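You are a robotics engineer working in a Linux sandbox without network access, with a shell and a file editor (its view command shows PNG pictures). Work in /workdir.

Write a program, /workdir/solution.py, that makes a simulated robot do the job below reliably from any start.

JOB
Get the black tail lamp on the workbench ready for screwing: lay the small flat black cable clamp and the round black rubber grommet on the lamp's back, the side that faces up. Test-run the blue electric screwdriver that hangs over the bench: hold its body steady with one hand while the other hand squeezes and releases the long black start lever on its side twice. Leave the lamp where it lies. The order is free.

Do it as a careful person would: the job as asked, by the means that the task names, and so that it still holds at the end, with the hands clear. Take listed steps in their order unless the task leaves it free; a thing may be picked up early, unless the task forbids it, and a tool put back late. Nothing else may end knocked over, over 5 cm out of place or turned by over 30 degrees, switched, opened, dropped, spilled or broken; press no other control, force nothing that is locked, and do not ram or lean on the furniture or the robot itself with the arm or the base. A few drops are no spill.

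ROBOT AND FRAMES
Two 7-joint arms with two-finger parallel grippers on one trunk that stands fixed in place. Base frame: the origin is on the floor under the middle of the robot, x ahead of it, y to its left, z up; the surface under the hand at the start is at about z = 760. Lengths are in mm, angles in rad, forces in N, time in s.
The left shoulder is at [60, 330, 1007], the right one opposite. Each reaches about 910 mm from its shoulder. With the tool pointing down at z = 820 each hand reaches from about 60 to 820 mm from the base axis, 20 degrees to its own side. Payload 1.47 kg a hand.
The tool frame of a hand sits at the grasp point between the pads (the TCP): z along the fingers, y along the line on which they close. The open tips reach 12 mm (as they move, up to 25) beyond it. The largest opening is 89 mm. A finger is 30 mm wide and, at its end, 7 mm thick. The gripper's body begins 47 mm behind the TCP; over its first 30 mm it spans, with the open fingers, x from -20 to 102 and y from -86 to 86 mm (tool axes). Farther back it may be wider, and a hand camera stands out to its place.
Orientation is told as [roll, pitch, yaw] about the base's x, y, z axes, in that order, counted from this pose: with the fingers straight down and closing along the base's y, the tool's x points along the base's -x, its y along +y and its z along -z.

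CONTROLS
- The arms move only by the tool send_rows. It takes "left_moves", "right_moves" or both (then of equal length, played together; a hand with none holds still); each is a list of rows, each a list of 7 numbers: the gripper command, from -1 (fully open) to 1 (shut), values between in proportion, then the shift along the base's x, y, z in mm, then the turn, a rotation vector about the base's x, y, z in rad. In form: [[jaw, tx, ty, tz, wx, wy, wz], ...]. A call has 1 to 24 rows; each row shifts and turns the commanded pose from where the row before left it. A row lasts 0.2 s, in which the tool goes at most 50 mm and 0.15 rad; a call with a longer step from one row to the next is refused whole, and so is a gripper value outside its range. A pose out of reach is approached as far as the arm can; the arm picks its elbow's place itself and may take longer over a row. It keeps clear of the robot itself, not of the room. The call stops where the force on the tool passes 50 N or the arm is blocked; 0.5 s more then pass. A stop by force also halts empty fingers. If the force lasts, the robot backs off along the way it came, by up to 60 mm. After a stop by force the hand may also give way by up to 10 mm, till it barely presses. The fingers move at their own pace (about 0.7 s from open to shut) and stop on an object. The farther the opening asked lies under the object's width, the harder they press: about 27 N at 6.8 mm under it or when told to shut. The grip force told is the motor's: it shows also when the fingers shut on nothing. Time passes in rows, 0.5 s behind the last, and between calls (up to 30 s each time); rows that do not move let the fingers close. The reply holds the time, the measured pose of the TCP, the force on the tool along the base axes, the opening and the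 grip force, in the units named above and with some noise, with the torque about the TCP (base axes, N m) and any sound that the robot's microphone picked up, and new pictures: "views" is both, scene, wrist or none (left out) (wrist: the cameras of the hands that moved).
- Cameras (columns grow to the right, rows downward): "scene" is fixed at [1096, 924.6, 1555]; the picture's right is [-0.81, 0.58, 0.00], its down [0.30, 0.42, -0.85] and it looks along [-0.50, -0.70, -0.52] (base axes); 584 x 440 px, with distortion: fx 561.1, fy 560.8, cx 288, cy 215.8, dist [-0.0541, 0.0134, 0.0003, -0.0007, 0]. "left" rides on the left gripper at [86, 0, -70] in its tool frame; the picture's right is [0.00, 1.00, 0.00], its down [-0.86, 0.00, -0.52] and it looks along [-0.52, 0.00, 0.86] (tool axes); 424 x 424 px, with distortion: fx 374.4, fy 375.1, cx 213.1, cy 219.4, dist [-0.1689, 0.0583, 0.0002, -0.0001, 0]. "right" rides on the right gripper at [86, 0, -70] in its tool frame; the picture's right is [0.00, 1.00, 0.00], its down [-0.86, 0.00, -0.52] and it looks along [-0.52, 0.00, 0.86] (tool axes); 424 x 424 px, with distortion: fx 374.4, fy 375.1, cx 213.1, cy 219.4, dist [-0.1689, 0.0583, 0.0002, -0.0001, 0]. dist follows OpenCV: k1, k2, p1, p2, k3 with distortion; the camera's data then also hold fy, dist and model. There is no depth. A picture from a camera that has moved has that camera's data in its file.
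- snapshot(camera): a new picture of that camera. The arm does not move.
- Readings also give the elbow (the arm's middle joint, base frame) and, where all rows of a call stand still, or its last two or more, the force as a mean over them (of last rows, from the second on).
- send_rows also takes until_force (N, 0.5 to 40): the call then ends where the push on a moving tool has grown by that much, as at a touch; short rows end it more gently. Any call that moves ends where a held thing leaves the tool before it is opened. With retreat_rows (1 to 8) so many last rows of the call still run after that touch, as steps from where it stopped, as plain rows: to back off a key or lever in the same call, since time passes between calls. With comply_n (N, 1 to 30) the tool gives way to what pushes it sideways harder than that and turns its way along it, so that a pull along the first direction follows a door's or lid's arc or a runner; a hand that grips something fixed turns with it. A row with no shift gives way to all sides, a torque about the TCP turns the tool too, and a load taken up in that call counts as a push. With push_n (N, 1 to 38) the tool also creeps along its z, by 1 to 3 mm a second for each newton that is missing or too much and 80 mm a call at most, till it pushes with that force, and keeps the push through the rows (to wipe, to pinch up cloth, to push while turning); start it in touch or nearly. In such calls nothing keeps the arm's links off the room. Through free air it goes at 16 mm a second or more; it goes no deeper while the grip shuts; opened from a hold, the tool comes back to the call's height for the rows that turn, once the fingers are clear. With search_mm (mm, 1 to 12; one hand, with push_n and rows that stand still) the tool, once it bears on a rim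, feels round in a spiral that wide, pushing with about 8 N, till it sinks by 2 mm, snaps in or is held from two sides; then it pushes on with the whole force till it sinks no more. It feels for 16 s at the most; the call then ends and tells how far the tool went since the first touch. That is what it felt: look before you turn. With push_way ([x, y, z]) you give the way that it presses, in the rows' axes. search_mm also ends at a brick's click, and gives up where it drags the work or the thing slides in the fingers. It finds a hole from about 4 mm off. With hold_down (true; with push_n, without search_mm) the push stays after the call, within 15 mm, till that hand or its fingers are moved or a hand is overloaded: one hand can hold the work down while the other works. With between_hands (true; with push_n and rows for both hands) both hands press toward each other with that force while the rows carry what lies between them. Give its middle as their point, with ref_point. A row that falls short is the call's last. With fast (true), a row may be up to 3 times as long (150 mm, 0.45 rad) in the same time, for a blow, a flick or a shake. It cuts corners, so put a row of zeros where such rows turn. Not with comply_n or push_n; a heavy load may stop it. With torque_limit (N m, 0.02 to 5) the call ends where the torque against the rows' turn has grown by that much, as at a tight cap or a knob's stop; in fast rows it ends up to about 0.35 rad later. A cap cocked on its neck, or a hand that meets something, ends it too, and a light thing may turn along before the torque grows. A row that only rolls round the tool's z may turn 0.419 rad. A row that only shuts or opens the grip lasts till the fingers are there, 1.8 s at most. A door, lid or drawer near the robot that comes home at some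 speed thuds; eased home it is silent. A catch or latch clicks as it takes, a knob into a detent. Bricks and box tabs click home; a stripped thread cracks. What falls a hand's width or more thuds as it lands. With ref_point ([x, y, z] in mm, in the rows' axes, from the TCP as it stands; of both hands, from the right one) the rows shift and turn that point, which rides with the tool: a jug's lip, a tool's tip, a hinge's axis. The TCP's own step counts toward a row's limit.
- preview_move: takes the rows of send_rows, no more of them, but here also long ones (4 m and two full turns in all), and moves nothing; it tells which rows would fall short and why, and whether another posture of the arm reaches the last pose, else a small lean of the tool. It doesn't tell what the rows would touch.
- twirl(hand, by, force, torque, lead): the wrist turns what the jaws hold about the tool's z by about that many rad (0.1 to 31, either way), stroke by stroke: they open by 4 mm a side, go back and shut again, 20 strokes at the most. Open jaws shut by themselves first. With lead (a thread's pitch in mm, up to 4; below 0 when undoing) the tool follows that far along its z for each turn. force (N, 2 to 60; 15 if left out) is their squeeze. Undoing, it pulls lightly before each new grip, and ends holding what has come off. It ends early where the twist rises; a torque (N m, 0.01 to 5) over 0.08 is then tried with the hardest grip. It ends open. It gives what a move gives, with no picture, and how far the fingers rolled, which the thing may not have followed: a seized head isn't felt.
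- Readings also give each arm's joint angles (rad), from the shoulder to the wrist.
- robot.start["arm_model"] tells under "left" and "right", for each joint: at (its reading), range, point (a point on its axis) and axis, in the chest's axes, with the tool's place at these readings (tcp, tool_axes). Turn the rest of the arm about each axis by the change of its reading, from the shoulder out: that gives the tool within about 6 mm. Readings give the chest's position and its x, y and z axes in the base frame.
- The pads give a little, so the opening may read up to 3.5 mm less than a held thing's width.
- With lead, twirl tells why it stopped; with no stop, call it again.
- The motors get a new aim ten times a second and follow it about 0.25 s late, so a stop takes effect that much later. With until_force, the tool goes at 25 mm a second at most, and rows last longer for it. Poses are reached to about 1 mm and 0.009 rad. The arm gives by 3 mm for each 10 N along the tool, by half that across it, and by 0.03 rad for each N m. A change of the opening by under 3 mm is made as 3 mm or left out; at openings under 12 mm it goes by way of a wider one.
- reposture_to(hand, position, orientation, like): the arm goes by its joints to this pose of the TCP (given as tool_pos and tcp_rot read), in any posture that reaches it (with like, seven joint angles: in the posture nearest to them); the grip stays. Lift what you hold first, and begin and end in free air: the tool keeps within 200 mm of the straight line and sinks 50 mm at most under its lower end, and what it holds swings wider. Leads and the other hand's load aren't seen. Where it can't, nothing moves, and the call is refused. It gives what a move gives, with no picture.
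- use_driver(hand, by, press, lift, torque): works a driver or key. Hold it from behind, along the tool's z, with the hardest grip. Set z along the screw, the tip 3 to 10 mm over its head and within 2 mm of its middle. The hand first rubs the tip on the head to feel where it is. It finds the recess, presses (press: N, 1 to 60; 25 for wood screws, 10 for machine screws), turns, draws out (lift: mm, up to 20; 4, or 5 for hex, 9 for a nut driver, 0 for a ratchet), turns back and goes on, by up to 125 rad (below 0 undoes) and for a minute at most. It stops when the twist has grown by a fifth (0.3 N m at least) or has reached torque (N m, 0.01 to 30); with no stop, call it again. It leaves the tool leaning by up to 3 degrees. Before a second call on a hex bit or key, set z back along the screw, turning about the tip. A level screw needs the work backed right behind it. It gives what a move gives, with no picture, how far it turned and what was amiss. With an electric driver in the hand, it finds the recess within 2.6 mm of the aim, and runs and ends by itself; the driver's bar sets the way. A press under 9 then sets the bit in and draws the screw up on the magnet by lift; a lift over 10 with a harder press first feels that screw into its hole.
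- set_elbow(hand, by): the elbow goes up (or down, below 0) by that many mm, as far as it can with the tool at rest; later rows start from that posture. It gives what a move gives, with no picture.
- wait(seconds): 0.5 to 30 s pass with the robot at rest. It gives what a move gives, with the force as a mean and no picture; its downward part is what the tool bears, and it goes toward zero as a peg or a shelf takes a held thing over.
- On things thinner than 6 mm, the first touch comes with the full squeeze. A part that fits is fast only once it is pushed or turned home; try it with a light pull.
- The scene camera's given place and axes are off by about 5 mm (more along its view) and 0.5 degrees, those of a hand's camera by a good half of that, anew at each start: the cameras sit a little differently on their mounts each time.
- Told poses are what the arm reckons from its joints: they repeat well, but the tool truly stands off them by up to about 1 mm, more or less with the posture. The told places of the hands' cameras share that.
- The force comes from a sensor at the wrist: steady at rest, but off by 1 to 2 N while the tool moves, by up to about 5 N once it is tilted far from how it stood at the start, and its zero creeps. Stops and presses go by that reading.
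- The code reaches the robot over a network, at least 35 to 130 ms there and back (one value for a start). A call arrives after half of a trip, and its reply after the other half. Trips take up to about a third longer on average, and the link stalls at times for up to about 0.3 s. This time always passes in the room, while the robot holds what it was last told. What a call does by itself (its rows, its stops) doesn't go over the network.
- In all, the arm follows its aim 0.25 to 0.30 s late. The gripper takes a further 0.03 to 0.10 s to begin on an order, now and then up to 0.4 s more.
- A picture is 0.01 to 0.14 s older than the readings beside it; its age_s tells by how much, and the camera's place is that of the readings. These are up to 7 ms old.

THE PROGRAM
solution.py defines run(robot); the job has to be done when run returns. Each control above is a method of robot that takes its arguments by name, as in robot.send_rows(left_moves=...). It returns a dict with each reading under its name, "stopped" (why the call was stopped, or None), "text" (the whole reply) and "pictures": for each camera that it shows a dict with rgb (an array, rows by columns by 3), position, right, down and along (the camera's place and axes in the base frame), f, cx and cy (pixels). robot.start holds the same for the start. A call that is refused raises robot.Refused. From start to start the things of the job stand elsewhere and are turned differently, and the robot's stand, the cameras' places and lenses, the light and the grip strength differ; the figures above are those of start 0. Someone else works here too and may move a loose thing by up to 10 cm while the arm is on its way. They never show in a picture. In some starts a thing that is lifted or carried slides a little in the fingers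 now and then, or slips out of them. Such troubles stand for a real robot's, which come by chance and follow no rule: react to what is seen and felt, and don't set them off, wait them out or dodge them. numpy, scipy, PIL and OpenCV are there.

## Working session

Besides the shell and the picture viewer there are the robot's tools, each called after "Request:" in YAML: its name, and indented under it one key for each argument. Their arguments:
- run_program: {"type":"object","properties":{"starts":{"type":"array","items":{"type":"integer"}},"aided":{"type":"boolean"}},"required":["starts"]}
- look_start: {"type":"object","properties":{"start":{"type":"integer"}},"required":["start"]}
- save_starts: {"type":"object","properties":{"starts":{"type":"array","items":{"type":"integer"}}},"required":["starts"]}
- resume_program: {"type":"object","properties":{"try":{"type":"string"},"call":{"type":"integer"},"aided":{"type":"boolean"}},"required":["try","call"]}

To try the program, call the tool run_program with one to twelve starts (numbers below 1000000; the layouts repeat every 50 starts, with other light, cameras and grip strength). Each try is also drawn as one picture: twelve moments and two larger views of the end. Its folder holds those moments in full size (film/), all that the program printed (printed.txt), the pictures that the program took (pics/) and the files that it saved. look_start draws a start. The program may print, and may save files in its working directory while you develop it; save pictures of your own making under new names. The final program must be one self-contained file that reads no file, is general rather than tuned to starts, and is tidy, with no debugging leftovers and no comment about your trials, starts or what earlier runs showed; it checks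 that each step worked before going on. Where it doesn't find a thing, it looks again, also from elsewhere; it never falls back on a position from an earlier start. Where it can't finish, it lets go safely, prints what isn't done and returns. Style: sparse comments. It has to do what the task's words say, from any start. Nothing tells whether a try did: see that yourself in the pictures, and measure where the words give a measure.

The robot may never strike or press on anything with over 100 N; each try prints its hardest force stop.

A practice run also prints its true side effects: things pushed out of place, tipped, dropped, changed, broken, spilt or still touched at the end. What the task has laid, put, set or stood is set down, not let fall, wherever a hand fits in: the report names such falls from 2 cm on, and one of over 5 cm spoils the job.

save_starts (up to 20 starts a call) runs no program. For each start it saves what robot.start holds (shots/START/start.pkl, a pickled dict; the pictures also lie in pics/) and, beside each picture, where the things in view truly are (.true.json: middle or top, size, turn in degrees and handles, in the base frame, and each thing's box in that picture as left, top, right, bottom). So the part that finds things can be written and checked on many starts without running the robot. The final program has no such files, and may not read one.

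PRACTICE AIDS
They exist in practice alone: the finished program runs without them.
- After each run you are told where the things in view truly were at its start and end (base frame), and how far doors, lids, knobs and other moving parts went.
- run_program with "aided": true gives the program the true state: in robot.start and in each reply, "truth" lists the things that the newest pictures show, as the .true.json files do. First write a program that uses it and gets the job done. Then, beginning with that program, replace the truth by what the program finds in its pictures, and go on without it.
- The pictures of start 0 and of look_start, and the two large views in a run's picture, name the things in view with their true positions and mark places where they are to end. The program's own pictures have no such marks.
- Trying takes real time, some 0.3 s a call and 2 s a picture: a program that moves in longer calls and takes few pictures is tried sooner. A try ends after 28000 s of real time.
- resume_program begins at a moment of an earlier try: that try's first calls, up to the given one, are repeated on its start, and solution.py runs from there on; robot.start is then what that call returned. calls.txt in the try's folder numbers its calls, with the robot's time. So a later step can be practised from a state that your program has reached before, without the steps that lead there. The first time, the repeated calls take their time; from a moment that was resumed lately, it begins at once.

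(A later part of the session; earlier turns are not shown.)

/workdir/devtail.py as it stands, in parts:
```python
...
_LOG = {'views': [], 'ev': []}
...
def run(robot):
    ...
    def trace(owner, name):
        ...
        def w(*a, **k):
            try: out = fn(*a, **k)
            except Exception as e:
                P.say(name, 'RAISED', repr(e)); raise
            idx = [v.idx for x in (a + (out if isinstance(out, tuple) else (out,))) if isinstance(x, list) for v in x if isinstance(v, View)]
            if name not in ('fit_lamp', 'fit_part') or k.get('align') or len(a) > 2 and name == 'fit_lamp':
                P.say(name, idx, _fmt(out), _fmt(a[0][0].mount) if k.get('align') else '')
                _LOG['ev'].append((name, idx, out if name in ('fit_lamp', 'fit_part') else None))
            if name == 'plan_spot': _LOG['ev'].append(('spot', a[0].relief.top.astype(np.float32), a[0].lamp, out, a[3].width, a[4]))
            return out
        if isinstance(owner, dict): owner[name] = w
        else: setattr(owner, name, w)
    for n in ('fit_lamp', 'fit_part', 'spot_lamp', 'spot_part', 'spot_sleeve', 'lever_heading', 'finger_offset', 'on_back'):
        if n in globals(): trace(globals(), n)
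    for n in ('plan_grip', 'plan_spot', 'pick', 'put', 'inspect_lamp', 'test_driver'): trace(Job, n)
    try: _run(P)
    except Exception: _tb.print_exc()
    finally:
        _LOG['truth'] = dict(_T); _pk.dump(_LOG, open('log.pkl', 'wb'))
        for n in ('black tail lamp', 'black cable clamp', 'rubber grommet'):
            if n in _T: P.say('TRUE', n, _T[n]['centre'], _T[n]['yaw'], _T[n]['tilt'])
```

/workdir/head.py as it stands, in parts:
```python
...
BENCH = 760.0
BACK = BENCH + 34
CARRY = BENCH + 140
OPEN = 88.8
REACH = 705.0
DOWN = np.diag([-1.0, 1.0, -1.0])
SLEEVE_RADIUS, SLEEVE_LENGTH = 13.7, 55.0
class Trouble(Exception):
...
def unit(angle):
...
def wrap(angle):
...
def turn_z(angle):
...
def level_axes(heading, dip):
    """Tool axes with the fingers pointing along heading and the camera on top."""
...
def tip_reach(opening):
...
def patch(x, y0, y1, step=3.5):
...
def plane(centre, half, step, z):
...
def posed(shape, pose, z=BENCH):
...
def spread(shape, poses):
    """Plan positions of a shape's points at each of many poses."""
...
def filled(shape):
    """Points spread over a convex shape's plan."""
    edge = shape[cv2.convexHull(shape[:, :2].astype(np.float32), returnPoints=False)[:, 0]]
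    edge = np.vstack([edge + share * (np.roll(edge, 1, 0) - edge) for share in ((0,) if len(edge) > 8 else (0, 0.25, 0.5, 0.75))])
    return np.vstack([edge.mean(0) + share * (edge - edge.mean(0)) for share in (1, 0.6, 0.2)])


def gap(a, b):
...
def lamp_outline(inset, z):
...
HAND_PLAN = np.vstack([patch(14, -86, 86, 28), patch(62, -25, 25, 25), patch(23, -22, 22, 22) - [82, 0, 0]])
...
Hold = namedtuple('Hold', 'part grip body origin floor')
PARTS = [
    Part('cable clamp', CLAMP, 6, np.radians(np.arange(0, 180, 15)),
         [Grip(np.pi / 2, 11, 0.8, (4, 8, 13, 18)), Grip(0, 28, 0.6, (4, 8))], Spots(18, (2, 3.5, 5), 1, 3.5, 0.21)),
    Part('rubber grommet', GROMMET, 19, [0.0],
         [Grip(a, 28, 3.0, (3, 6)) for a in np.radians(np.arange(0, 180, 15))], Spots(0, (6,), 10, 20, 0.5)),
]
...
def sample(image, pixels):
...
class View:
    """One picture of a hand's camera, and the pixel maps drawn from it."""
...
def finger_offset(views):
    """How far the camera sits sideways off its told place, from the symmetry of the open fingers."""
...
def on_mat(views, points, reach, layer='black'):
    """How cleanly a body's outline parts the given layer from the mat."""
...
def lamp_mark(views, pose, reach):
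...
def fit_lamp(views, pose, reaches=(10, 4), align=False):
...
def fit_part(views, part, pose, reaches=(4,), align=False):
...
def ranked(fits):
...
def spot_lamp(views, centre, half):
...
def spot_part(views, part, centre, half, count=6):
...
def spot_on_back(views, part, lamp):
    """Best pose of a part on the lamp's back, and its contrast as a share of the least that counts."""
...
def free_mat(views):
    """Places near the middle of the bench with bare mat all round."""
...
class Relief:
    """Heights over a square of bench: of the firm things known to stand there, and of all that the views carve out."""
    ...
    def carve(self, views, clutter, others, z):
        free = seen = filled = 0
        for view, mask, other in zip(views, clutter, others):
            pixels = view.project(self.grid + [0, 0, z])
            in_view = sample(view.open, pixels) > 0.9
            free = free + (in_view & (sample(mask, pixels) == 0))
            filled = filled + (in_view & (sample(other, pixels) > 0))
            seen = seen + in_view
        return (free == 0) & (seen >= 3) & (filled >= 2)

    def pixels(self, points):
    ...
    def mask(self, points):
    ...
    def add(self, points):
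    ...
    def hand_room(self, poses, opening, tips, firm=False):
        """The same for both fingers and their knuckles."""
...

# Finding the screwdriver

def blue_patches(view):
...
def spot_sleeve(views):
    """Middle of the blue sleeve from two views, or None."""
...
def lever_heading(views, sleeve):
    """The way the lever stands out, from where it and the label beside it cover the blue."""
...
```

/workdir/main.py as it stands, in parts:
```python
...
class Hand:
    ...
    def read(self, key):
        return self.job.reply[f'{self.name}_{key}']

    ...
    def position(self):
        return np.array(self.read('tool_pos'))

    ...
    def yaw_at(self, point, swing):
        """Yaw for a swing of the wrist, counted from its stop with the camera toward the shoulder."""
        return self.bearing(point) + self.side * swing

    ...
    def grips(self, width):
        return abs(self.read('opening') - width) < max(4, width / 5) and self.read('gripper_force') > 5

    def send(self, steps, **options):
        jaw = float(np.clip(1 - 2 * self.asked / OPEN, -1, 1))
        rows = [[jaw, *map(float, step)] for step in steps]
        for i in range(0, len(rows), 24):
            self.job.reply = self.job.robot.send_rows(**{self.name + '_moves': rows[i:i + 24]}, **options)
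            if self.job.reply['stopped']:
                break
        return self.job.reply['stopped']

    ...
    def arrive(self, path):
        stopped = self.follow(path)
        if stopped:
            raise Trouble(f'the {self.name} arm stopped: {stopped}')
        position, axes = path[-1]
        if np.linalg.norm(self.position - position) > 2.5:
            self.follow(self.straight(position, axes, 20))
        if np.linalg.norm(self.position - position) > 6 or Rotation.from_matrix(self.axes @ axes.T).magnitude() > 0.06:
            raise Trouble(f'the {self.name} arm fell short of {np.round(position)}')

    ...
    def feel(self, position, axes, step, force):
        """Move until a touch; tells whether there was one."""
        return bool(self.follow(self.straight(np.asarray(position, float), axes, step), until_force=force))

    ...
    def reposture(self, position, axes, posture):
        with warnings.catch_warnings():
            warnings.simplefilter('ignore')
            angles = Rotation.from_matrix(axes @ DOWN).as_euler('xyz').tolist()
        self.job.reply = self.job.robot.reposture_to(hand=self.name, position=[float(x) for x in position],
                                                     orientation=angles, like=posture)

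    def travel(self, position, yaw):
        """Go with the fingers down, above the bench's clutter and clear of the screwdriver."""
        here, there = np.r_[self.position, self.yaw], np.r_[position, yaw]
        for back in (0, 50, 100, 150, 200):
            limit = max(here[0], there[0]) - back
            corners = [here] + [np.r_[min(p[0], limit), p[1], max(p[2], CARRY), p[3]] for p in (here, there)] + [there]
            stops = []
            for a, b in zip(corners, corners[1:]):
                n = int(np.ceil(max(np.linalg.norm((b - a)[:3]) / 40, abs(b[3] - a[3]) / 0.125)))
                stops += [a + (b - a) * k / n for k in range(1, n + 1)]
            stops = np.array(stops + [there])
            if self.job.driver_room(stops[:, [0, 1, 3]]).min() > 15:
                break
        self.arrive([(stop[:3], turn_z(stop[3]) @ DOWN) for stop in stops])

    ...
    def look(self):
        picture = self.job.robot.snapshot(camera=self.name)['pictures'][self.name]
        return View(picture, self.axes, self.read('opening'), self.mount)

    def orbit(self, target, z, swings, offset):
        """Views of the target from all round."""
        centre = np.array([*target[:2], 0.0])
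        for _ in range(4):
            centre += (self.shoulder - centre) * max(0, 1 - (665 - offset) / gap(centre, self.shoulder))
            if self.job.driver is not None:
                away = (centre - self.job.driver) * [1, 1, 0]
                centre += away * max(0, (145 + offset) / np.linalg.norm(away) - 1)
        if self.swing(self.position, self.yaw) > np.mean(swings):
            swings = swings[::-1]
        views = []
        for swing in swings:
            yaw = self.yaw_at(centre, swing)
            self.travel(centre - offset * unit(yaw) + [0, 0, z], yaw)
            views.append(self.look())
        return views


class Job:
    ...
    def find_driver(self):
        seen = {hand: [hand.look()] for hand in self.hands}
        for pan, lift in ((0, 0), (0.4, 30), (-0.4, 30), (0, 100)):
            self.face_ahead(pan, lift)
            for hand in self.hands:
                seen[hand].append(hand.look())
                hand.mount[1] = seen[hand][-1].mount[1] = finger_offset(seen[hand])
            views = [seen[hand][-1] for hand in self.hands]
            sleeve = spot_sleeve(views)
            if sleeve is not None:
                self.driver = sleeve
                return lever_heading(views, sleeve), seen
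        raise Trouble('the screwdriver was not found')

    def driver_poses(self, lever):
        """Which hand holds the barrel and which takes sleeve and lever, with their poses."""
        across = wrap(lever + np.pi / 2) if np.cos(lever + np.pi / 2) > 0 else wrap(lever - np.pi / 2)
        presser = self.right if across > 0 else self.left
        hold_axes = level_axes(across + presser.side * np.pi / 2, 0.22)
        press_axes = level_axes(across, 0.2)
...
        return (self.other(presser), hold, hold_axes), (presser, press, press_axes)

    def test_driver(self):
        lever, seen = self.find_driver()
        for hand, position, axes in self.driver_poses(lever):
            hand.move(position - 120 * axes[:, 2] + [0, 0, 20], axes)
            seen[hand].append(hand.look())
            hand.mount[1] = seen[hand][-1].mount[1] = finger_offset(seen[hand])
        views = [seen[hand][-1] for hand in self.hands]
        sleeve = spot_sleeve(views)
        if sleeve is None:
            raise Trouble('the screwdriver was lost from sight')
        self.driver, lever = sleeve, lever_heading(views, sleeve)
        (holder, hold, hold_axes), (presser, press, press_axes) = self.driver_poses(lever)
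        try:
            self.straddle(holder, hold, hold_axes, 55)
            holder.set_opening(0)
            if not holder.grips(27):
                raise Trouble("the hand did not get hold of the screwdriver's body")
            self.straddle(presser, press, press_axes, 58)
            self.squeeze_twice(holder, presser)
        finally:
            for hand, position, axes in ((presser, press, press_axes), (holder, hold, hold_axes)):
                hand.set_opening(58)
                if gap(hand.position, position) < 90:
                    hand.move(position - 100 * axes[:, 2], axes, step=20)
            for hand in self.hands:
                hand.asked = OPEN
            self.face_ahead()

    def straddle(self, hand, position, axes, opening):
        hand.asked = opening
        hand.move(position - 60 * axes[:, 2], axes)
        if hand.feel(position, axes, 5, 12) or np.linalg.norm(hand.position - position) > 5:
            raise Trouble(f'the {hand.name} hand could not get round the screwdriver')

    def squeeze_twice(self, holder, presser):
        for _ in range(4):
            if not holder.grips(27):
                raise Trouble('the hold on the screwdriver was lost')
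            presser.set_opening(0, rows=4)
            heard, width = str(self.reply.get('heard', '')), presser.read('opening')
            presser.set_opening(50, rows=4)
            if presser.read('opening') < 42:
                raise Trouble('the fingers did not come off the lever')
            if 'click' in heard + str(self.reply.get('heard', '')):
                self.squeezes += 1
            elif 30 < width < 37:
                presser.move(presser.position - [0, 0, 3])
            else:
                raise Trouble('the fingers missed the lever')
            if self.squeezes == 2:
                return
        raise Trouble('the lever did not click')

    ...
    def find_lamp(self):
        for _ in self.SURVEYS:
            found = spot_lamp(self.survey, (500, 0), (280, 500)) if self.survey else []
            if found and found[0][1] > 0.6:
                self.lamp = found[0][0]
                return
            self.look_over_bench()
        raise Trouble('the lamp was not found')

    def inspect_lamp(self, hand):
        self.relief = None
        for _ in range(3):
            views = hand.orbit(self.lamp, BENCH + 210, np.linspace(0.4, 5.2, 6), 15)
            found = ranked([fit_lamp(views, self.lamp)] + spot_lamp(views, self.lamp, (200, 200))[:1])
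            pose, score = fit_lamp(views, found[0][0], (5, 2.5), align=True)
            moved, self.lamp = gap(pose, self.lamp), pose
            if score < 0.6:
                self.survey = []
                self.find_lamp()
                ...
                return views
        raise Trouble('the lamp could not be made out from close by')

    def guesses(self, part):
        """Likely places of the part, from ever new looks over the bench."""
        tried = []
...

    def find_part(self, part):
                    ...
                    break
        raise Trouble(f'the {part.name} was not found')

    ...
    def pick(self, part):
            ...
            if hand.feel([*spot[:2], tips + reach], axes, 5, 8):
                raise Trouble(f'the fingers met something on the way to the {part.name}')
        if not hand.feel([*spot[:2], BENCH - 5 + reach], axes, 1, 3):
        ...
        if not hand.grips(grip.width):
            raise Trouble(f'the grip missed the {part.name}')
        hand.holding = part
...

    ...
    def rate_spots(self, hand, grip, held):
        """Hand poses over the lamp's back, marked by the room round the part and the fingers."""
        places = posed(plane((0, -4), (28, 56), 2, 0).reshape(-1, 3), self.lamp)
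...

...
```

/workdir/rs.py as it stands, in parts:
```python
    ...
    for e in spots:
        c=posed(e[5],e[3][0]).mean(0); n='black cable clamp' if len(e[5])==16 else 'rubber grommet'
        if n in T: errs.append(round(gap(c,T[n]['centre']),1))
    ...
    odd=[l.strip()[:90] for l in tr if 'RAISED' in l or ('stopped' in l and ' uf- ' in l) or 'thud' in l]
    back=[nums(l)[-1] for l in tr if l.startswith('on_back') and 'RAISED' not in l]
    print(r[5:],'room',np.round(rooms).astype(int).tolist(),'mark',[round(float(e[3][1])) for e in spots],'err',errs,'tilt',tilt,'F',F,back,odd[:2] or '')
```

```bash
cd /workdir && grep -H "uf2.5" runs/00[789]_*/trace.txt | awk '{gsub(/[\],]/,"",$8); if (($12 ~ /o1/ && $8>821.8) || ($12 ~ /o2/ && $8>824.2)) print $1,$2,$8,$9,$10,$11,$12}'; python - <<'E'
import re
s=open('/workdir/head.py').read()
s=s.replace("free = seen = filled = 0","free = seen = taken = 0").replace("filled = filled + (in_view","taken = taken + (in_view").replace("(filled >= 2)","(taken >= 2)")
s=s.replace('''    edge = np.vstack([edge + share * (np.roll(edge, 1, 0) - edge) for share in ((0,) if len(edge) > 8 else (0, 0.25, 0.5, 0.75))])
''','''    if len(edge) < 8:
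        edge = np.vstack([edge + share * (np.roll(edge, 1, 0) - edge) for share in (0, 0.25, 0.5, 0.75)])
''')
open('/workdir/head.py','w').write(s)
E
cat > tail.py <<'E'
# The arms

class Hand:
    LEVEL_POSTURE = [0.2, -0.7, 0.0, 2.8, 2.2, 0.6, -2.3]
    DOWN_POSTURE = [0.8, -0.5, -0.3, 1.9, -0.2, 1.6, -2.6]

    def __init__(self, job, name):
        self.job, self.name = job, name
        self.side = 1 if name == 'left' else -1
        self.shoulder = np.array([60.0, 330.0 * self.side, 0.0])
        self.asked = OPEN
        self.mount = np.zeros(3)
        self.hold = None

    def read(self, key):
        return self.job.reply[f'{self.name}_{key}']

    @property
    def position(self):
        return np.array(self.read('tool_pos'))

    @property
    def axes(self):
        return Rotation.from_euler('xyz', self.read('tcp_rot')).as_matrix() @ DOWN

    @property
    def level(self):
        return self.axes[2, 0] > 0.6

    @property
    def tips(self):
        return self.position[2] - tip_reach(self.read('opening'))

    @property
    def yaw(self):
        return self.yaw_at(self.position, self.swing(self.position, np.arctan2(-self.axes[1, 0], -self.axes[0, 0])))

    def bearing(self, point):
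        return np.arctan2(point[1] - self.shoulder[1], point[0] - self.shoulder[0])

    def yaw_at(self, point, swing):
        """Yaw for a swing of the wrist, counted from its stop with the camera toward the shoulder."""
        return self.bearing(point) + self.side * swing

    def swing(self, point, yaw):
        return (self.side * (yaw - self.bearing(point)) + 0.6) % (2 * np.pi) - 0.6

    def grips(self, least, most=OPEN):
        return least < self.read('opening') < most and self.read('gripper_force') > 5

    def send(self, steps, **options):
        jaw = float(np.clip(1 - 2 * self.asked / OPEN, -1, 1))
        rows = [[jaw, *map(float, step)] for step in steps]
        for i in range(0, len(rows), 24):
            self.job.command('send_rows', **{self.name + '_moves': rows[i:i + 24]}, **options)
            if self.job.reply['stopped']:
                break
        return self.job.reply['stopped']

    def follow(self, path, **options):
        poses = [(self.position, self.axes)] + path
        return self.send([np.r_[b[0] - a[0], Rotation.from_matrix(b[1] @ a[1].T).as_rotvec()]
                          for a, b in zip(poses, poses[1:])], **options)

    def straight(self, position, axes, step):
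        start, start_axes = self.position, self.axes
        shift, turn = np.subtract(position, start), Rotation.from_matrix(axes @ start_axes.T).as_rotvec()
        n = int(max(np.linalg.norm(shift) / step, np.linalg.norm(turn) / 0.12)) + 1
        return [(start + shift * k / n, Rotation.from_rotvec(turn * k / n).as_matrix() @ start_axes)
                for k in range(1, n + 1)]

    def arrive(self, path):
        position, axes = path[-1]
        stopped = self.follow(path)
        if not stopped and np.linalg.norm(self.position - position) > 2.5:
            stopped = self.follow(self.straight(position, axes, 20))
        if stopped:
            raise Trouble(f'the {self.name} arm {stopped}')
        if np.linalg.norm(self.position - position) > 6 or Rotation.from_matrix(self.axes @ axes.T).magnitude() > 0.06:
            raise Trouble(f'the {self.name} arm fell short of {np.round(position)}')

    def move(self, position, axes=None, step=40):
        self.arrive(self.straight(position, self.axes if axes is None else axes, step))

    def feel(self, position, axes, step, force):
        """Move until a touch; tells whether there was one."""
        return bool(self.follow(self.straight(position, axes, step), until_force=force))

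    def set_opening(self, opening, rows=3):
        self.asked = opening
        self.send([np.zeros(6)] * rows)

    def reposture(self, position, axes, posture):
        with warnings.catch_warnings():
            warnings.simplefilter('ignore')
            angles = Rotation.from_matrix(axes @ DOWN).as_euler('xyz').tolist()
        self.job.command('reposture_to', hand=self.name, position=[float(x) for x in position], orientation=angles,
                         like=posture)

    def travel(self, position, yaw):
        """Go with the fingers down, above the bench's clutter and clear of the screwdriver."""
        if self.level:
            self.reposture(position, turn_z(yaw) @ DOWN, self.DOWN_POSTURE)
            return
        here, there = np.r_[self.position, self.yaw], np.r_[position, yaw]
        routes = []
        for back in (0, 50, 100, 150, 200):
            limit = max(here[0], there[0], 250 + back) - back
            corners = [here] + [np.r_[min(p[0], limit), p[1], max(p[2], CARRY), p[3]] for p in (here, there)] + [there]
            stops = []
            for a, b in zip(corners, corners[1:]):
                n = int(np.ceil(max(np.linalg.norm((b - a)[:3]) / 40, abs(b[3] - a[3]) / 0.125)))
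                stops += [a + (b - a) * k / n for k in range(1, n + 1)]
            stops = np.array(stops + [there])
            routes.append((stops, min(self.job.driver_room(stops[:, [0, 1, 3]]).min(), 15) - back / 100))
        self.arrive([(stop[:3], turn_z(stop[3]) @ DOWN) for stop in ranked(routes)[0][0]])

    def rise(self):
        if self.position[2] < CARRY - 3:
            self.move([*self.position[:2], CARRY], step=20)

    def park(self):
        spot = np.array([270, 520 * self.side, BENCH + 330])
        if np.linalg.norm(self.position - spot) > 20:
            self.travel(spot, self.yaw_at(spot, 0.5))

    def look(self):
        picture = self.job.robot.snapshot(camera=self.name)['pictures'][self.name]
        return View(picture, self.axes, self.read('opening'), self.mount)

    def orbit(self, target, z, swings, offset):
        """Views of the target from all round."""
        centre = np.array([*target[:2], 0.0])
        for _ in range(4):
            centre += (self.shoulder - centre) * max(0, 1 - (REACH - 40 - offset) / gap(centre, self.shoulder))
            if self.job.driver is not None:
                away = (centre - self.job.driver) * [1, 1, 0]
                centre += away * max(0, (145 + offset) / np.linalg.norm(away) - 1)
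        if self.swing(self.position, self.yaw) > np.mean(swings):
            swings = swings[::-1]
        views = []
        for swing in swings:
            yaw = self.yaw_at(centre, swing)
            self.travel(centre - offset * unit(yaw) + [0, 0, z], yaw)
            views.append(self.look())
        return views

    def lower(self, spot, floor):
        """Feel the held part down onto the floor; tells whether it got there."""
        axes, rest = turn_z(spot[2]) @ DOWN, floor + self.hold.grip.lift + tip_reach(self.hold.grip.width)
        early = self.feel([*spot[:2], rest + 14], axes, 5, 5)
        touched = early or self.feel([*spot[:2], rest - 6], axes, 1, 2.5)
        if not self.grips(2):
            raise Trouble(f'the {self.hold.part.name} slipped out of the fingers')
        return touched and not early

    def let_go(self):
        self.set_opening(max(self.hold.grip.width, self.read('opening')) + 7)
        self.hold = None
        self.move(self.position + [0, 0, 30], step=8)
        self.rise()
        self.asked = OPEN


# The job

class Job:
    SURVEYS = [[(350, 200, 370), (350, -200, 370)], [(420, 90, 330), (400, -300, 330)],
               [(420, 330, 330), (420, -70, 330)], [(290, 250, 400), (290, -250, 400)]]

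    def __init__(self, robot):
        self.robot, self.reply = robot, robot.start
        self.left, self.right = Hand(self, 'left'), Hand(self, 'right')
        self.hands = (self.left, self.right)
        self.driver = self.lamp = self.relief = None
        self.survey, self.surveys_done, self.lamp_views = [], 0, []
        self.squeezes = 0
        self.tries = {part.name: 0 for part in PARTS}
        self.last_held = {}  # where each part that has been lifted left the fingers
        self.set_down = set()  # parts that were let go on the lamp
        self.on_lamp = {}  # poses of the parts last seen on the lamp
        self.bad_spots = []

    def command(self, name, **arguments):
        try:
            self.reply = getattr(self.robot, name)(**arguments)
        except self.robot.Refused as refusal:
            raise Trouble(f'a move was refused: {refusal}') from refusal

    def other(self, hand):
        return self.right if hand is self.left else self.left

    def driver_room(self, poses):
        if self.driver is None:
            return np.full(len(poses), 100.0)
        return np.linalg.norm(spread(HAND_PLAN, poses) - self.driver[:2], axis=-1).min(1) - SLEEVE_RADIUS

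    # The screwdriver

    def face_ahead(self, pan=0.0, lift=0.0):
        for hand, spot, heading in ((self.left, [430, 270], -0.5), (self.right, [440, -160], 0.65)):
            pose = np.r_[spot, BENCH + 290 + lift], level_axes(heading + pan, 0.2)
            if hand.level:
                hand.move(*pose)
            else:
                hand.reposture(*pose, Hand.LEVEL_POSTURE)

    def sight_driver(self, seen):
        """Look with both hands; gives the lever's heading, or None."""
        for hand in self.hands:
            seen[hand].append(hand.look())
            hand.mount[1] = seen[hand][-1].mount[1] = finger_offset(seen[hand])
        views = [seen[hand][-1] for hand in self.hands]
        sleeve = spot_sleeve(views)
        if sleeve is None:
            return None
        self.driver = sleeve
        return lever_heading(views, sleeve)

    def find_driver(self):
        seen = {hand: [hand.look()] for hand in self.hands}
        for pan, lift in ((0, 0), (0.4, 30), (-0.4, 30), (0, 100)):
            self.face_ahead(pan, lift)
            lever = self.sight_driver(seen)
            if lever is not None:
                for hand, position, axes in self.driver_poses(lever):
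                    hand.move(position - 120 * axes[:, 2] + [0, 0, 20], axes)
                lever = self.sight_driver(seen)
            if lever is not None:
                return lever
        raise Trouble('the screwdriver was not found')

    def driver_poses(self, lever):
        """Which hand holds the barrel and which takes sleeve and lever, with their poses."""
        across = wrap(lever + np.pi / 2) if np.cos(lever + np.pi / 2) > 0 else wrap(lever - np.pi / 2)
        presser = self.right if across > 0 else self.left
        hold_axes = level_axes(across + presser.side * np.pi / 2, 0.22)
        press_axes = level_axes(across, 0.2)
        hold = self.driver - [0, 0, 46] - 11 * hold_axes[:, 2]
        press = self.driver - [0, 0, 4] - 11 * press_axes[:, 2] + 2.4 * unit(lever)
        return (self.other(presser), hold, hold_axes), (presser, press, press_axes)

    def test_driver(self):
        (holder, hold, hold_axes), (presser, press, press_axes) = self.driver_poses(self.find_driver())
        try:
            self.straddle(holder, hold, hold_axes, 55)
            holder.set_opening(0)
            if not holder.grips(22, 33):
                raise Trouble("the hand did not get hold of the screwdriver's body")
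            self.straddle(presser, press, press_axes, 58)
            self.squeeze_twice(holder, presser)
        finally:
            for hand, position, axes in ((presser, press, press_axes), (holder, hold, hold_axes)):
                hand.set_opening(58)
                if gap(hand.position, position) < 90:
                    hand.move(position - 100 * axes[:, 2], axes, step=20)
                hand.asked = OPEN
            self.face_ahead()

    @staticmethod
    def straddle(hand, position, axes, opening):
        hand.asked = opening
        hand.move(position - 60 * axes[:, 2], axes)
        if hand.feel(position, axes, 5, 12) or np.linalg.norm(hand.position - position) > 5:
            raise Trouble(f'the {hand.name} hand could not get round the screwdriver')

    def squeeze_twice(self, holder, presser):
        while self.squeezes < 2:
            if not holder.grips(22, 33):
                raise Trouble('the hold on the screwdriver was lost')
            presser.set_opening(0, rows=4)
            heard = str(self.reply.get('heard'))
            presser.set_opening(50, rows=4)
            if 'click' not in heard + str(self.reply.get('heard')):
                raise Trouble('the start lever did not click')
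            self.squeezes += 1
            if presser.read('opening') < 42:
                raise Trouble('the fingers did not come off the start lever')

    # Looking over the bench

    def look_over_bench(self):
        spots = dict(zip(self.hands, self.SURVEYS[self.surveys_done % len(self.SURVEYS)]))
        self.surveys_done += 1
        for hand in sorted(self.hands, key=lambda h: h.side * h.position[1]):
            spot = np.add(spots[hand], [0, 0, BENCH])
            hand.travel(spot, hand.yaw_at(spot, max(0.2, hand.swing(spot, 0))))
        self.survey = [hand.look() for hand in self.hands]

    def hand_for(self, *points):
        """The hand that best reaches all the points, else the first of them; the other one makes way."""
        def stretch(hand):
            return max(gap(point, hand.shoulder) for point in points)

        if min(map(stretch, self.hands)) > REACH:
            points = points[:1]
        hand = min(self.hands, key=stretch)
        self.other(hand).park()
        return hand

    def find_lamp(self):
        for _ in self.SURVEYS:
            self.look_over_bench()
            found = spot_lamp(self.survey, (500, 0), (280, 500))
            if found and found[0][1] > 0.58:
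                self.lamp = found[0][0]
                return
        raise Trouble('the lamp was not found')

    def inspect_lamp(self, hand):
        """Measure the lamp from close by, with what stands, lies and arches over its back."""
        self.relief = None
        for _ in range(3):
            self.other(hand).park()
            views = hand.orbit(self.lamp, BENCH + 210, np.linspace(0.4, 5.2, 6), 15)
            found = ranked([fit_lamp(views, self.lamp)] + spot_lamp(views, self.lamp, (200, 200))[:1])
            pose, score = fit_lamp(views, found[0][0], (5, 2.5), align=True)
            if score < 0.55:
                self.find_lamp()
                continue
            moved, self.lamp = gap(pose, self.lamp), pose
            if moved < 35:
                hand.mount, self.lamp_views = views[0].mount, views
                self.note_parts(hand)
                self.relief = self.survey_relief(views, pose, BACK)
                return
        raise Trouble('the lamp could not be made out from close by')

    def note_parts(self, hand):
        self.on_lamp = {}
        for part in PARTS:
            if part.name in self.last_held and not (hand.hold and hand.hold.part is part):
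                pose, contrast = spot_on_back(self.lamp_views, part, self.lamp)
                if contrast > (0.6 if gap(pose, self.last_held[part.name]) < 6 else 1):
                    self.on_lamp[part.name] = pose
        self.set_down &= set(self.on_lamp)

    def survey_relief(self, views, centre, floor, part=None):
        """The relief round a place, without the part that is to be taken there."""
        relief = Relief(views, centre, floor, self.lamp, part and posed(part.shape, centre, floor))
        for other in PARTS:
            if other is not part and other.name in self.on_lamp:
                relief.add(posed(other.shape, self.on_lamp[other.name], BACK))
        return relief

    def guesses(self, part):
        """Likely places of the part, from ever new looks over the bench."""
        tried = []
        if part.name in self.last_held:
            yield np.r_[self.last_held[part.name][:2], 0]
        for look in range(len(self.SURVEYS) + 1):
            if look or self.tries[part.name] > 1:
                self.look_over_bench()
            for pose, score in spot_part(self.survey, part, (500, 0), (280, 500))[:2]:
                if score > 0.45 - 0.03 * look and all(gap(pose, other) > 15 for other in tried):
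                    tried.append(pose)
                    yield pose

    def find_part(self, part):
        """The hand for the part, the part's pose, the height it lies at, and close views of it."""
        if self.relief is None and part.name in self.last_held:
            self.inspect_lamp(self.hand_for(self.lamp))
        if part.name in self.on_lamp:
            pose = self.on_lamp[part.name]
            return self.hand_for(pose), pose, BACK, self.lamp_views
        least = 0.45 if self.tries[part.name] < 3 else 0.33
        for pose in self.guesses(part):
            for _ in range(3):
                if self.relief is None:
                    self.inspect_lamp(self.hand_for(self.lamp, pose))
                hand = self.hand_for(pose, self.lamp)
                views = hand.orbit(pose, BENCH + 165, np.linspace(0.4, 4.0, 4), 0)
                found = ranked(spot_part(views, part, pose, (140, 140), 4) + [(pose, -1.0)])
                better, score = fit_part(views, part, found[0][0], (4, 2), align=True)
                moved, pose = gap(better, pose), better
                if score < least - (0.08 if moved > 25 else 0):
                    break
                if moved <= 25 and hand is self.hand_for(pose, self.lamp):
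                    hand.mount = views[0].mount
                    return hand, pose, BENCH, views
        raise Trouble(f'the {part.name} was not found')

    # Taking a part

    def comfort(self, hand, poses):
        """Unwinds the poses' yaws for the hand, and marks them down for reach, wrist stops and the screwdriver."""
        swings = hand.swing(poses.T, poses[:, 2])
        poses[:, 2] = hand.yaw_at(poses.T, swings)
        stretch = np.linalg.norm(poses[:, :2] - hand.shoulder[:2], axis=1)
        return (-200.0 * ((swings < 0.25) | (swings > 4.5)) - 2 * np.maximum(stretch - REACH, 0)
                - np.maximum(22 - self.driver_room(poses), 0) - 0.1 * swings)

    def plan_grip(self, hand, part, pose, floor, relief):
        """Under the lamp's lead the fingers come down beside the part and slide in, so that they don't trap it."""
        plans = []
        for grip in part.grips:
            slide, entry, yaw = np.array([(way * s, way * e, pose[2] + grip.turn + flip) for s in (0,) + grip.slides
                                          for e in (0, 12, 24, 36) for way in (1, -1) for flip in (0, np.pi)]).T
            ends, entries = (np.c_[pose[0] - off * np.cos(yaw), pose[1] - off * np.sin(yaw), yaw]
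                             for off in (slide, slide + entry))
            drawn = np.c_[entries[:, :2] + pose[:2] - ends[:, :2], np.full(len(yaw), pose[2])]
            base = (np.minimum(self.comfort(hand, ends), self.comfort(hand, entries)) - 0.3 * np.abs(slide)
                    - 0.15 * grip.width - 2.5 * (entry != 0) - 0.04 * np.abs(entry))
            for play in (14, 8):
                opening, tips = grip.width + play, floor + grip.lift
                room = np.min([relief.hand_room(entries, opening, tips), relief.hand_room(ends, opening, tips, True),
                               relief.room(patch(15, -opening / 2, opening / 2), entries, tips + 4) + 3,
                               relief.room(filled(part.shape), drawn, tips + part.height + 6) + 3], 0)
                shove = np.minimum(relief.hand_room(ends, opening, tips), 0)
                marks = base + np.minimum(room, 7) + 0.2 * shove + 0.15 * play
                i = marks.argmax()
                plans.append(((grip, opening, entries[i], ends[i], slide[i], room[i]), marks[i]))
        return ranked(plans)[0][0]

    def pick(self, part):
        hand, pose, floor, views = self.find_part(part)
        relief = self.survey_relief(views, pose, floor, part)
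        grip, opening, entry, spot, slide, room = self.plan_grip(hand, part, pose, floor, relief)
        if floor == BACK and room < -1:
            self.set_down.add(part.name)
            return None
        if floor == BACK or room < 2 or gap(entry, spot) > 1:
            self.relief = None
        hand.asked = opening
        axes, reach = turn_z(entry[2]) @ DOWN, tip_reach(opening)
        hand.travel([*entry[:2], CARRY], entry[2])
        for tips in (floor + 45, floor + 7):
            if floor == BENCH and self.tries[part.name] < 3 and on_mat([hand.look()], posed(part.shape, pose), 4) < 0.1:
                raise Trouble(f'the {part.name} is no longer where it was seen')
            if hand.feel([*entry[:2], tips + reach], axes, 5, 8):
                raise Trouble(f'the fingers met something on the way to the {part.name}')
        hand.feel([*entry[:2], floor - 3 + reach], axes, 1, 3)
        if hand.tips > floor + grip.lift + 2.5:
            raise Trouble(f'the fingers came down on something beside the {part.name}')
        z = max(hand.tips, floor - 0.5) + grip.lift + tip_reach(grip.width)
        hand.move([*entry[:2], z], axes)
        if gap(entry, spot) > 1 and hand.feel([*spot[:2], z], axes, 3, 8):
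            raise Trouble(f'the fingers could not slide in round the {part.name}')
        hand.set_opening(0)
        if not hand.grips(0.57 * grip.width, grip.width + 4):
            raise Trouble(f'the grip missed the {part.name}')
        hand.hold = Hold(part, grip, posed(part.shape, [slide, 0, pose[2] - spot[2]], 0), entry, floor)
        self.last_held[part.name] = pose
        self.on_lamp.pop(part.name, None)
        if gap(entry, spot) > 1:
            hand.move([*entry[:2], z + 2], axes, step=5)
        hand.rise()
        return hand

    # Laying a part

    def rate_spots(self, body, grip):
        """Hand poses over the lamp's back, marked by the room round the part and the fingers."""
        places = posed(plane((0, -4), (32, 56), 2, 0).reshape(-1, 3), self.lamp)
        poses = np.array([[x, y, yaw] for yaw in np.radians(np.arange(0, 360, 15)) for x, y, _ in places])
        body = filled(body)
        room = np.minimum(self.relief.room(body, poses, BACK + 1),
                          self.relief.hand_room(poses, grip.width + 7, BACK + grip.lift + 1.5))
        inland = ndimage.distance_transform_edt(self.relief.mask(posed(lamp_outline(9, 0), self.lamp)))
        points = spread(body, poses)
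        margin = sample(inland.astype(np.float32), self.relief.pixels(points)).min(1)
        off_centre = np.linalg.norm(points.mean(1) - self.lamp[:2], axis=1)
        return poses, (room_mark(room) + 0.1 * np.minimum(margin, 15) - 0.04 * off_centre
                       - np.maximum(4 - margin, 0) - 100 * (margin < 1))

    def room_left(self, poses, body, part):
        """For each pose of a body, the mark of the best spot that it leaves for another part."""
        grip = part.grips[0]
        later, marks = self.rate_spots(posed(part.shape, [0, 0, -grip.turn], 0), grip)
        keep = np.argsort(-marks)[:4000:2]
        later, marks = later[keep], marks[keep]
        c, s = np.cos(later[:, 2:]), np.sin(later[:, 2:])
        left = []
        for points in spread(body, poses):
            d = points - later[:, None, :2]
            x = np.abs(c * d[..., 0] + s * d[..., 1]) - 15
            y = np.abs(c * d[..., 1] - s * d[..., 0]) - grip.width / 2 - 11
            left.append(np.minimum(marks, room_mark(np.maximum(x, y).min(1))).max())
        return np.array(left)

    def plan_spot(self, hand):
        part, grip, body = hand.hold[:3]
        poses, marks = self.rate_spots(body, grip)
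        marks += self.comfort(hand, poses)
        for bad in self.bad_spots:
            marks -= 12 * (np.linalg.norm(poses[:, :2] - bad[:2], axis=1) < 12)
        best = np.argsort(-marks)[:2400:3]
        poses, marks = poses[best], marks[best]
        for other in PARTS:
            if other is not part and other.name not in self.on_lamp:
                marks = marks + 1.5 * np.minimum(self.room_left(poses, body, other) - marks, 0)
        return poses[marks.argmax()], marks.max()

    def lamp_stayed(self, view, strict):
        here = lamp_mark([view], self.lamp, 3)
        return here > (max(0.5, fit_lamp([view], self.lamp, (8, 3))[1] - 0.3) if strict else 0.25)

    def put(self, hand):
        part, doubts = hand.hold.part, 0
        for _ in range(5):
            if self.relief is None:
                self.inspect_lamp(hand)
                doubts += 1
            spot, _ = self.plan_spot(hand)
            hand.travel([*spot[:2], CARRY + 10], spot[2])
            if doubts < 2 and not self.lamp_stayed(hand.look(), strict=doubts == 0):
                self.relief = None
            elif hand.lower(spot, BACK):
                self.last_held[part.name] = posed(hand.hold.body, spot).mean(0)
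                self.relief = None
                hand.let_go()
                self.set_down.add(part.name)
                self.inspect_lamp(hand)
                return
            else:
                self.bad_spots.append(spot)
                hand.rise()
        raise Trouble(f'there is no free place for the {part.name} on the lamp')

    def put_aside(self, hand, spot, floor):
        name = hand.hold.part.name
        hand.travel([*spot[:2], CARRY], spot[2])
        hand.lower(spot, floor)
        self.last_held[name] = posed(hand.hold.body, spot).mean(0)
        hand.let_go()

    def pass_over(self, hand):
        """Set the part on the mat where the hand on the lamp's side reaches it."""
        places = free_mat(self.survey)
        poses = np.c_[places[:, :2], hand.yaw_at(places.T, 1.0)]
        stretch = np.max([np.linalg.norm(places[:, :2] - h.shoulder[:2], axis=1) for h in self.hands], 0)
        self.put_aside(hand, poses[np.argmax(self.comfort(hand, poses) - stretch / 20)], BENCH)

    def recover(self):
        """Set down what is still held, and bring the hands up."""
        self.relief = None
        for hand in self.hands:
            if hand.hold:
                hand.set_opening(0)
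                if hand.grips(2):
                    self.put_aside(hand, hand.hold.origin, hand.hold.floor)
                else:
                    self.last_held[hand.hold.part.name], hand.hold = hand.position, None
            if hand.position[2] < CARRY - 3:
                hand.set_opening(min(hand.read('opening') + 6, OPEN))
                hand.rise()
            hand.asked = OPEN

    def waiting(self):
        return [part for part in PARTS if part.name not in self.set_down or part.name not in self.on_lamp]

    def lay_next_part(self):
        part = min(self.waiting(), key=lambda p: self.tries[p.name] // 3)
        self.tries[part.name] += 1
        if self.lamp is None:
            self.find_lamp()
        hand = self.pick(part)
        if hand and gap(self.lamp, hand.shoulder) > REACH + 15:
            self.pass_over(hand)
        elif hand:
            self.put(hand)


def attempt(step):
    try:
        step()
        return True
    except Trouble as trouble:
        print(f'Trouble: {trouble}.')
        return False


def run(robot):
    job = Job(robot)
    for _ in range(3):
        if job.squeezes < 2:
            attempt(job.test_driver)
    for _ in range(12):
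        if job.waiting() and not attempt(job.lay_next_part):
            attempt(job.recover) or attempt(job.recover)
    for hand in job.hands:
        attempt(hand.park)
    undone = [f'the {part.name} is not seen on the lamp' for part in job.waiting()]
    if job.squeezes < 2:
        undone.append(f'the start lever was squeezed {job.squeezes} of 2 times')
    print('Not done: ' + '; '.join(undone) + '.' if undone else 'Done.')
E
python - <<'E'
s=open('/workdir/head.py').read()
s=s.replace('''# Finding the screwdriver
''','''def room_mark(room):
    return np.minimum(room, 6) + 0.2 * np.clip(room - 6, 0, 10)


# Finding the screwdriver
''')
open('/workdir/main.py','w').write(s+open('/workdir/tail.py').read())
d=open('/workdir/devtail.py').read()
d=d.replace("a[3].width, a[4]))","a[1].hold.grip.width, a[1].hold.body))").replace("'on_back'","'spot_on_back'").replace("'test_driver'): trace","'test_driver', 'recover', 'pass_over', 'lamp_stayed'): trace")
d=d.replace("            if name == 'plan_spot'","            if name == 'plan_grip': _LOG['ev'].append(('grip', a[5].top.astype(np.float32), a[3], out, a[2].shape))\n            if name == 'plan_spot'")
open('/workdir/devtail.py','w').write(d)
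r=open('/workdir/rs.py').read().replace("l.startswith('on_back')","l.startswith('spot_on_back')").replace("len(e[5])==16","len(e[5])==16")
open('/workdir/rs.py','w').write(r)
E
rm head.py tail.py; python -c "import main"; python -m pyflakes main.py 2>/dev/null; cat main.py devtail.py > solution.py
```

```text
(no output)
```

Request:
run_program:
  starts: [1,3]
  aided: true

```text
start 1: the program crashed; ended at 198 s after 115 calls; force stops 0; side effects: none; picture: runs/010_start1/film.png
truly, at the start (base frame, mm): rubber grommet middle [504.0, 137.0, 769.0], turned 88.0 degrees; black tail lamp middle [369.0, 157.0, 784.0], turned 63.0 degrees; black cable clamp middle [389.0, -89.0, 763.0], turned 39.0 degrees; electric screwdriver middle [683.0, 70.0, 944.0], turned -95.0 degrees; driver start lever middle [697.0, 57.0, 927.0], turned to -0.0 degrees (shut 0.0, open 4.0); lamp lead middle [375.0, 166.0, 808.0]; white connector middle [304.0, 261.0, 775.0], turned 93.0 degrees; connector latch middle [297.0, 260.0, 774.0], turned to -0.0 degrees (shut 0.0, open 4.0); direction switch middle [689.0, 86.0, 971.0], slid to 0.0 (shut 0.0, open 7.0); round foam pad middle [547.0, 407.0, 762.0], turned -102.0 degrees; round foam pad middle [564.0, 407.0, 762.0], turned -102.0 degrees; round foam pad middle [547.0, 424.0, 762.0], turned -102.0 degrees; torque ring middle [682.0, 68.0, 834.0], turned to 90.0 degrees (shut 0.0, open 180.0); round foam pad middle [564.0, 424.0, 762.0], turned -102.0 degrees; round foam pad middle [581.0, 407.0, 762.0], turned -102.0 degrees; round foam pad middle [547.0, 441.0, 762.0], turned -102.0 degrees
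truly, at the end (base frame, mm): rubber grommet middle [370.0, 143.0, 803.0], turned -117.0 degrees; black tail lamp middle [369.0, 157.0, 784.0], turned 63.0 degrees; black cable clamp middle [385.0, 127.0, 797.0], turned -46.0 degrees; electric screwdriver middle [683.0, 70.0, 944.0], turned -96.0 degrees; driver start lever middle [697.0, 58.0, 926.0], turned to -0.0 degrees (shut 0.0, open 4.0); green start button middle [170.0, 543.0, 767.0], slid to -0.0 (shut 0.0, open 4.0); red stop button middle [115.0, 543.0, 767.0], slid to -0.0 (shut 0.0, open 4.0); belt speed dial middle [45.0, 543.0, 769.0], turned to 0.0 degrees (shut 0.0, open 120.0); connector latch middle [297.0, 260.0, 774.0], turned to -0.0 degrees (shut 0.0, open 4.0); white connector middle [304.0, 260.0, 775.0], turned 93.0 degrees; round foam pad middle [547.0, 492.0, 762.0], turned -102.0 degrees; round foam pad middle [547.0, 475.0, 762.0], turned -102.0 degrees; round foam pad middle [547.0, 458.0, 762.0], turned -102.0 degrees; round foam pad middle [547.0, 441.0, 762.0], turned -102.0 degrees; round foam pad middle [547.0, 424.0, 762.0], turned -102.0 degrees; round foam pad middle [564.0, 492.0, 762.0], turned -102.0 degrees
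truly, parts that move: driver start lever turns from 0 (shut) to 4 (open) degrees: -0 at the start, -0 to 4 on the way, -0 at the end; connector latch turns from 0 (shut) to 4 (open) degrees: -0 at the start, -0 to -0 on the way, -0 at the end; direction switch slides from 0 (shut) to 7 (open) mm: 0 at the start, 0 to 0 on the way, 0 at the end; torque ring turns from 0 (shut) to 180 (open) degrees: 90 at the start, 90 to 90 on the way, 90 at the end; driver bit turns from 0 (shut) to 360 (open) degrees: 0 at the start, 0 to 22669.7 on the way, 22669.7 at the end; tool drawer slides from 0 (shut) to 270 (open) mm: 0 at the start, 0 to 0 on the way, 0 at the end; green start button slides from 0 (shut) to 4 (open) mm: -0 at the start, -0 to -0 on the way, -0 at the end; red stop button slides from 0 (shut) to 4 (open) mm: -0 at the start, -0 to -0 on the way, -0 at the end
Done.
Traceback (most recent call last):
  File "solution.py", line 1139, in run
    _LOG['truth'] = dict(_T); _pk.dump(_LOG, open('log.pkl', 'wb'))
                              ~~~~~~~~^^^^^^^^^^^^^^^^^^^^^^^^^^^^^
_pickle.PicklingError: Can't pickle <class '<run_path>.Grip'>: import of module '<run_path>' failed

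start 3: the program crashed; ended at 344 s after 191 calls; force stops 0; side effects: none; picture: runs/010_start3/film.png
truly, at the start (base frame, mm): rubber grommet middle [443.0, 251.0, 769.0], turned 60.0 degrees; black tail lamp middle [498.0, -36.0, 784.0], turned -175.0 degrees; black cable clamp middle [639.0, 33.0, 763.0], turned 53.0 degrees; electric screwdriver middle [783.0, 70.0, 944.0], turned -95.0 degrees; driver start lever middle [797.0, 57.0, 927.0], turned to -0.0 degrees (shut 0.0, open 4.0); lamp lead middle [556.0, -38.0, 823.0]; green start button middle [270.0, 543.0, 767.0], slid to -0.0 (shut 0.0, open 4.0); round foam pad middle [647.0, 407.0, 762.0], turned -102.0 degrees; round foam pad middle [647.0, 424.0, 762.0], turned -102.0 degrees; round foam pad middle [664.0, 407.0, 762.0], turned -102.0 degrees; round foam pad middle [647.0, 441.0, 762.0], turned -102.0 degrees; red stop button middle [215.0, 543.0, 767.0], slid to -0.0 (shut 0.0, open 4.0); round foam pad middle [664.0, 424.0, 762.0], turned -102.0 degrees; white connector middle [647.0, 48.0, 775.0], turned -12.0 degrees; round foam pad middle [647.0, 458.0, 762.0], turned -102.0 degrees; round foam pad middle [681.0, 407.0, 762.0], turned -102.0 degrees
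truly, at the end (base frame, mm): rubber grommet middle [506.0, -8.0, 803.0], turned -171.0 degrees; black tail lamp middle [498.0, -36.0, 784.0], turned -175.0 degrees; black cable clamp middle [482.0, -32.0, 797.0], turned 45.0 degrees; electric screwdriver middle [784.0, 70.0, 944.0], turned -95.0 degrees; driver start lever middle [797.0, 58.0, 927.0], turned to -0.0 degrees (shut 0.0, open 4.0); green start button middle [270.0, 543.0, 767.0], slid to -0.0 (shut 0.0, open 4.0); red stop button middle [215.0, 543.0, 767.0], slid to -0.0 (shut 0.0, open 4.0); belt speed dial middle [145.0, 543.0, 769.0], turned to 0.0 degrees (shut 0.0, open 120.0)
truly, parts that move: driver start lever turns from 0 (shut) to 4 (open) degrees: -0 at the start, -0 to 4 on the way, -0 at the end; green start button slides from 0 (shut) to 4 (open) mm: -0 at the start, -0 to -0 on the way, -0 at the end; red stop button slides from 0 (shut) to 4 (open) mm: -0 at the start, -0 to -0 on the way, -0 at the end; direction switch slides from 0 (shut) to 7 (open) mm: 0 at the start, 0 to 0 on the way, 0 at the end; torque ring turns from 0 (shut) to 180 (open) degrees: 90 at the start, 90 to 90 on the way, 90 at the end; driver bit turns from 0 (shut) to 360 (open) degrees: 0 at the start, 0 to 21478.1 on the way, 21478.1 at the end; connector latch turns from 0 (shut) to 4 (open) degrees: -0 at the start, -0 to -0 on the way, -0 at the end; feeder switch turns from -12 (shut) to 12 (open) degrees: -12 at the start, -12 to -12 on the way, -12 at the end
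Trouble: the cable clamp is no longer where it was seen.
Trouble: the cable clamp is no longer where it was seen.
Done.
Traceback (most recent call last):
  File "solution.py", line 1139, in run
    _LOG['truth'] = dict(_T); _pk.dump(_LOG, open('log.pkl', 'wb'))
                              ~~~~~~~~^^^^^^^^^^^^^^^^^^^^^^^^^^^^^
_pickle.PicklingError: Can't pickle <class '<run_path>.Grip'>: import of module '<run_path>' failed
```

```bash
cd /workdir && sed -i "s/a\[3\], out, a\[2\].shape/a[3], out[1:], a[2].shape/" devtail.py && grep -v "^  view" runs/010_start3/trace.txt | cut -c1-135 | awk '/^plan_grip/{n++} n>=3' | grep -v " uf- .* o88" | head -32; ls runs/010_start3/pics | wc -l; grep -n "view" runs/010_start3/trace.txt | tail -1; grep -B3 -A1 RAISED runs/010_start3/trace.txt | cut -c1-120; ls runs/010_start3/pics | sed -n '40,48p'
```

```text
plan_grip [] ((1.57 11 0.80 (4 8 13 18)) 25 [668.2, 12.35, 2.52] [638.84, 33.19, 2.52] 0.00 13.09) 
  #114 t195.0 l n22 uf- p[668.4, 12.2, 899.8] F[-0.1, -0.2, 0.0] o25.2 g0.0  
  #115 t198.4 l n14 uf8 p[668.8, 12.3, 830.1] F[-0.1, -0.2, 0.0] o25.2 g0.1  
  #116 t200.6 l n8 uf8 p[667.6, 12.3, 791.3] F[-0.3, -0.3, -0.1] o25.2 g0.1  
  #117 t203.3 l n10 uf3 p[668.2, 12.2, 785.2] F[-0.7, 0.0, 0.4] o25.2 g0.2 stopped in row 10 (left hand): the force on the tool changed
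  #118 t204.1 l n1 uf- p[668.1, 12.1, 786.1] F[-0.2, -0.5, -0.2] o25.2 g0.1  
  #119 t207.3 l n13 uf8 p[638.8, 33.3, 786.5] F[-0.1, -0.2, 0.4] o25.2 g0.1  
  #120 t208.8 l n3 uf- p[638.8, 33.3, 786.5] F[0.0, -0.3, 0.2] o11.2 g27.7  
  #121 t211.0 l n8 uf- p[668.5, 11.7, 787.5] F[0.0, -0.3, 0.0] o11.2 g27.8  
  #122 t212.9 l n6 uf- p[667.8, 12.0, 900.5] F[-0.2, -0.3, -0.2] o11.2 g27.7  
pick [] left 
  #123 t216.9 l n17 uf- p[501.9, -21.9, 968.4] F[0.0, -0.9, 0.0] o11.2 g28.0  
  #125 t219.4 l n9 uf- p[511.5, -30.2, 970.6] F[-0.5, 0.0, 0.0] o11.2 g28.3  
  #127 t221.9 l n9 uf- p[510.2, -44.7, 970.1] F[0.1, -0.2, 0.1] o11.2 g27.6  
  #129 t224.3 l n9 uf- p[498.7, -51.9, 969.5] F[0.0, 0.3, 0.1] o11.2 g27.8  
  #131 t226.8 l n9 uf- p[485.4, -45.5, 971.1] F[-0.1, -0.3, 0.0] o10.8 g28.4  
  #133 t229.3 l n9 uf- p[483.6, -31.9, 969.3] F[-0.1, -0.2, 0.1] o10.8 g27.6  
spot_lamp [46, 47, 48, 49, 50, 51] (([497.72, -36.17, 3.22] 1.12) ([496.26, -39.58, 6.31] 0.47) ([354.64, 66.25, 3.1] 0.37) ([355.23, 6
fit_lamp [46, 47, 48, 49, 50, 51] ([497.94, -36.39, 3.22] 0.99) [-1.64, -1.51, 0.0]
inspect_lamp [] None 
plan_spot [] ([481.5, -31.72, 2.36] 1.60) 
  #135 t239.1 l n23 uf- p[482.0, -32.1, 910.9] F[0.2, -0.6, -0.2] o10.8 g27.3  
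lamp_stayed [] True 
  #137 t243.0 l n16 uf5 p[482.3, -31.8, 833.4] F[0.2, 0.1, 0.3] o10.8 g27.4  
  #138 t247.0 l n20 uf2.5 p[481.9, -32.1, 820.1] F[0.1, -0.6, 0.4] o10.8 g28.0 stopped in row 17 (left hand): the force on the tool cha
  #139 t248.4 l n3 uf- p[482.0, -32.2, 820.1] F[0.1, -0.4, 0.3] o17.5 g0.0  
  #140 t249.8 l n4 uf- p[482.1, -32.0, 850.4] F[0.0, -0.4, 0.3] o17.5 g0.1  
  #141 t251.0 l n3 uf- p[481.9, -31.9, 899.7] F[0.6, -0.6, 0.0] o17.5 g0.0  
spot_lamp [53, 54, 55, 56, 57, 58] (([497.9, -36.13, 3.23] 1.13) ([496.19, -39.8, 6.31] 0.45) ([354.98, 141.62, 0.05] 0.36) ([355.43, 1
fit_lamp [53, 54, 55, 56, 57, 58] ([497.88, -36.53, 3.22] 0.98) [-1.53, -1.61, 0.0]
spot_on_back [53, 54, 55, 56, 57, 58] ([481.43, -31.87, 3.92] 2.26) 
inspect_lamp [] None 
150
244:  view 71
  view 18
  #54 t92.2 l n14 uf8 p[668.9, 11.5, 829.4] F[-0.4, 0.1, -0.4] o25.2 g0.0  
  view 19
pick RAISED Trouble('the cable clamp is no longer where it was seen')
  #56 t93.8 l n3 uf- p[668.8, 11.4, 830.5] F[-0.4, 0.3, -0.5] o31.2 g0.0  
--
  view 32
  #85 t144.8 l n15 uf8 p[666.9, 12.1, 828.8] F[-0.8, -0.1, -0.5] o24.8 g0.0  
  view 33
pick RAISED Trouble('the cable clamp is no longer where it was seen')
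  #87 t146.2 l n3 uf- p[667.5, 12.9, 828.8] F[-0.8, 0.3, -0.4] o30.8 g0.1  
062_left.png
064_left.json
064_left.png
067_left.json
067_left.png
069_left.json
069_left.png
076_left.json
076_left.png
```

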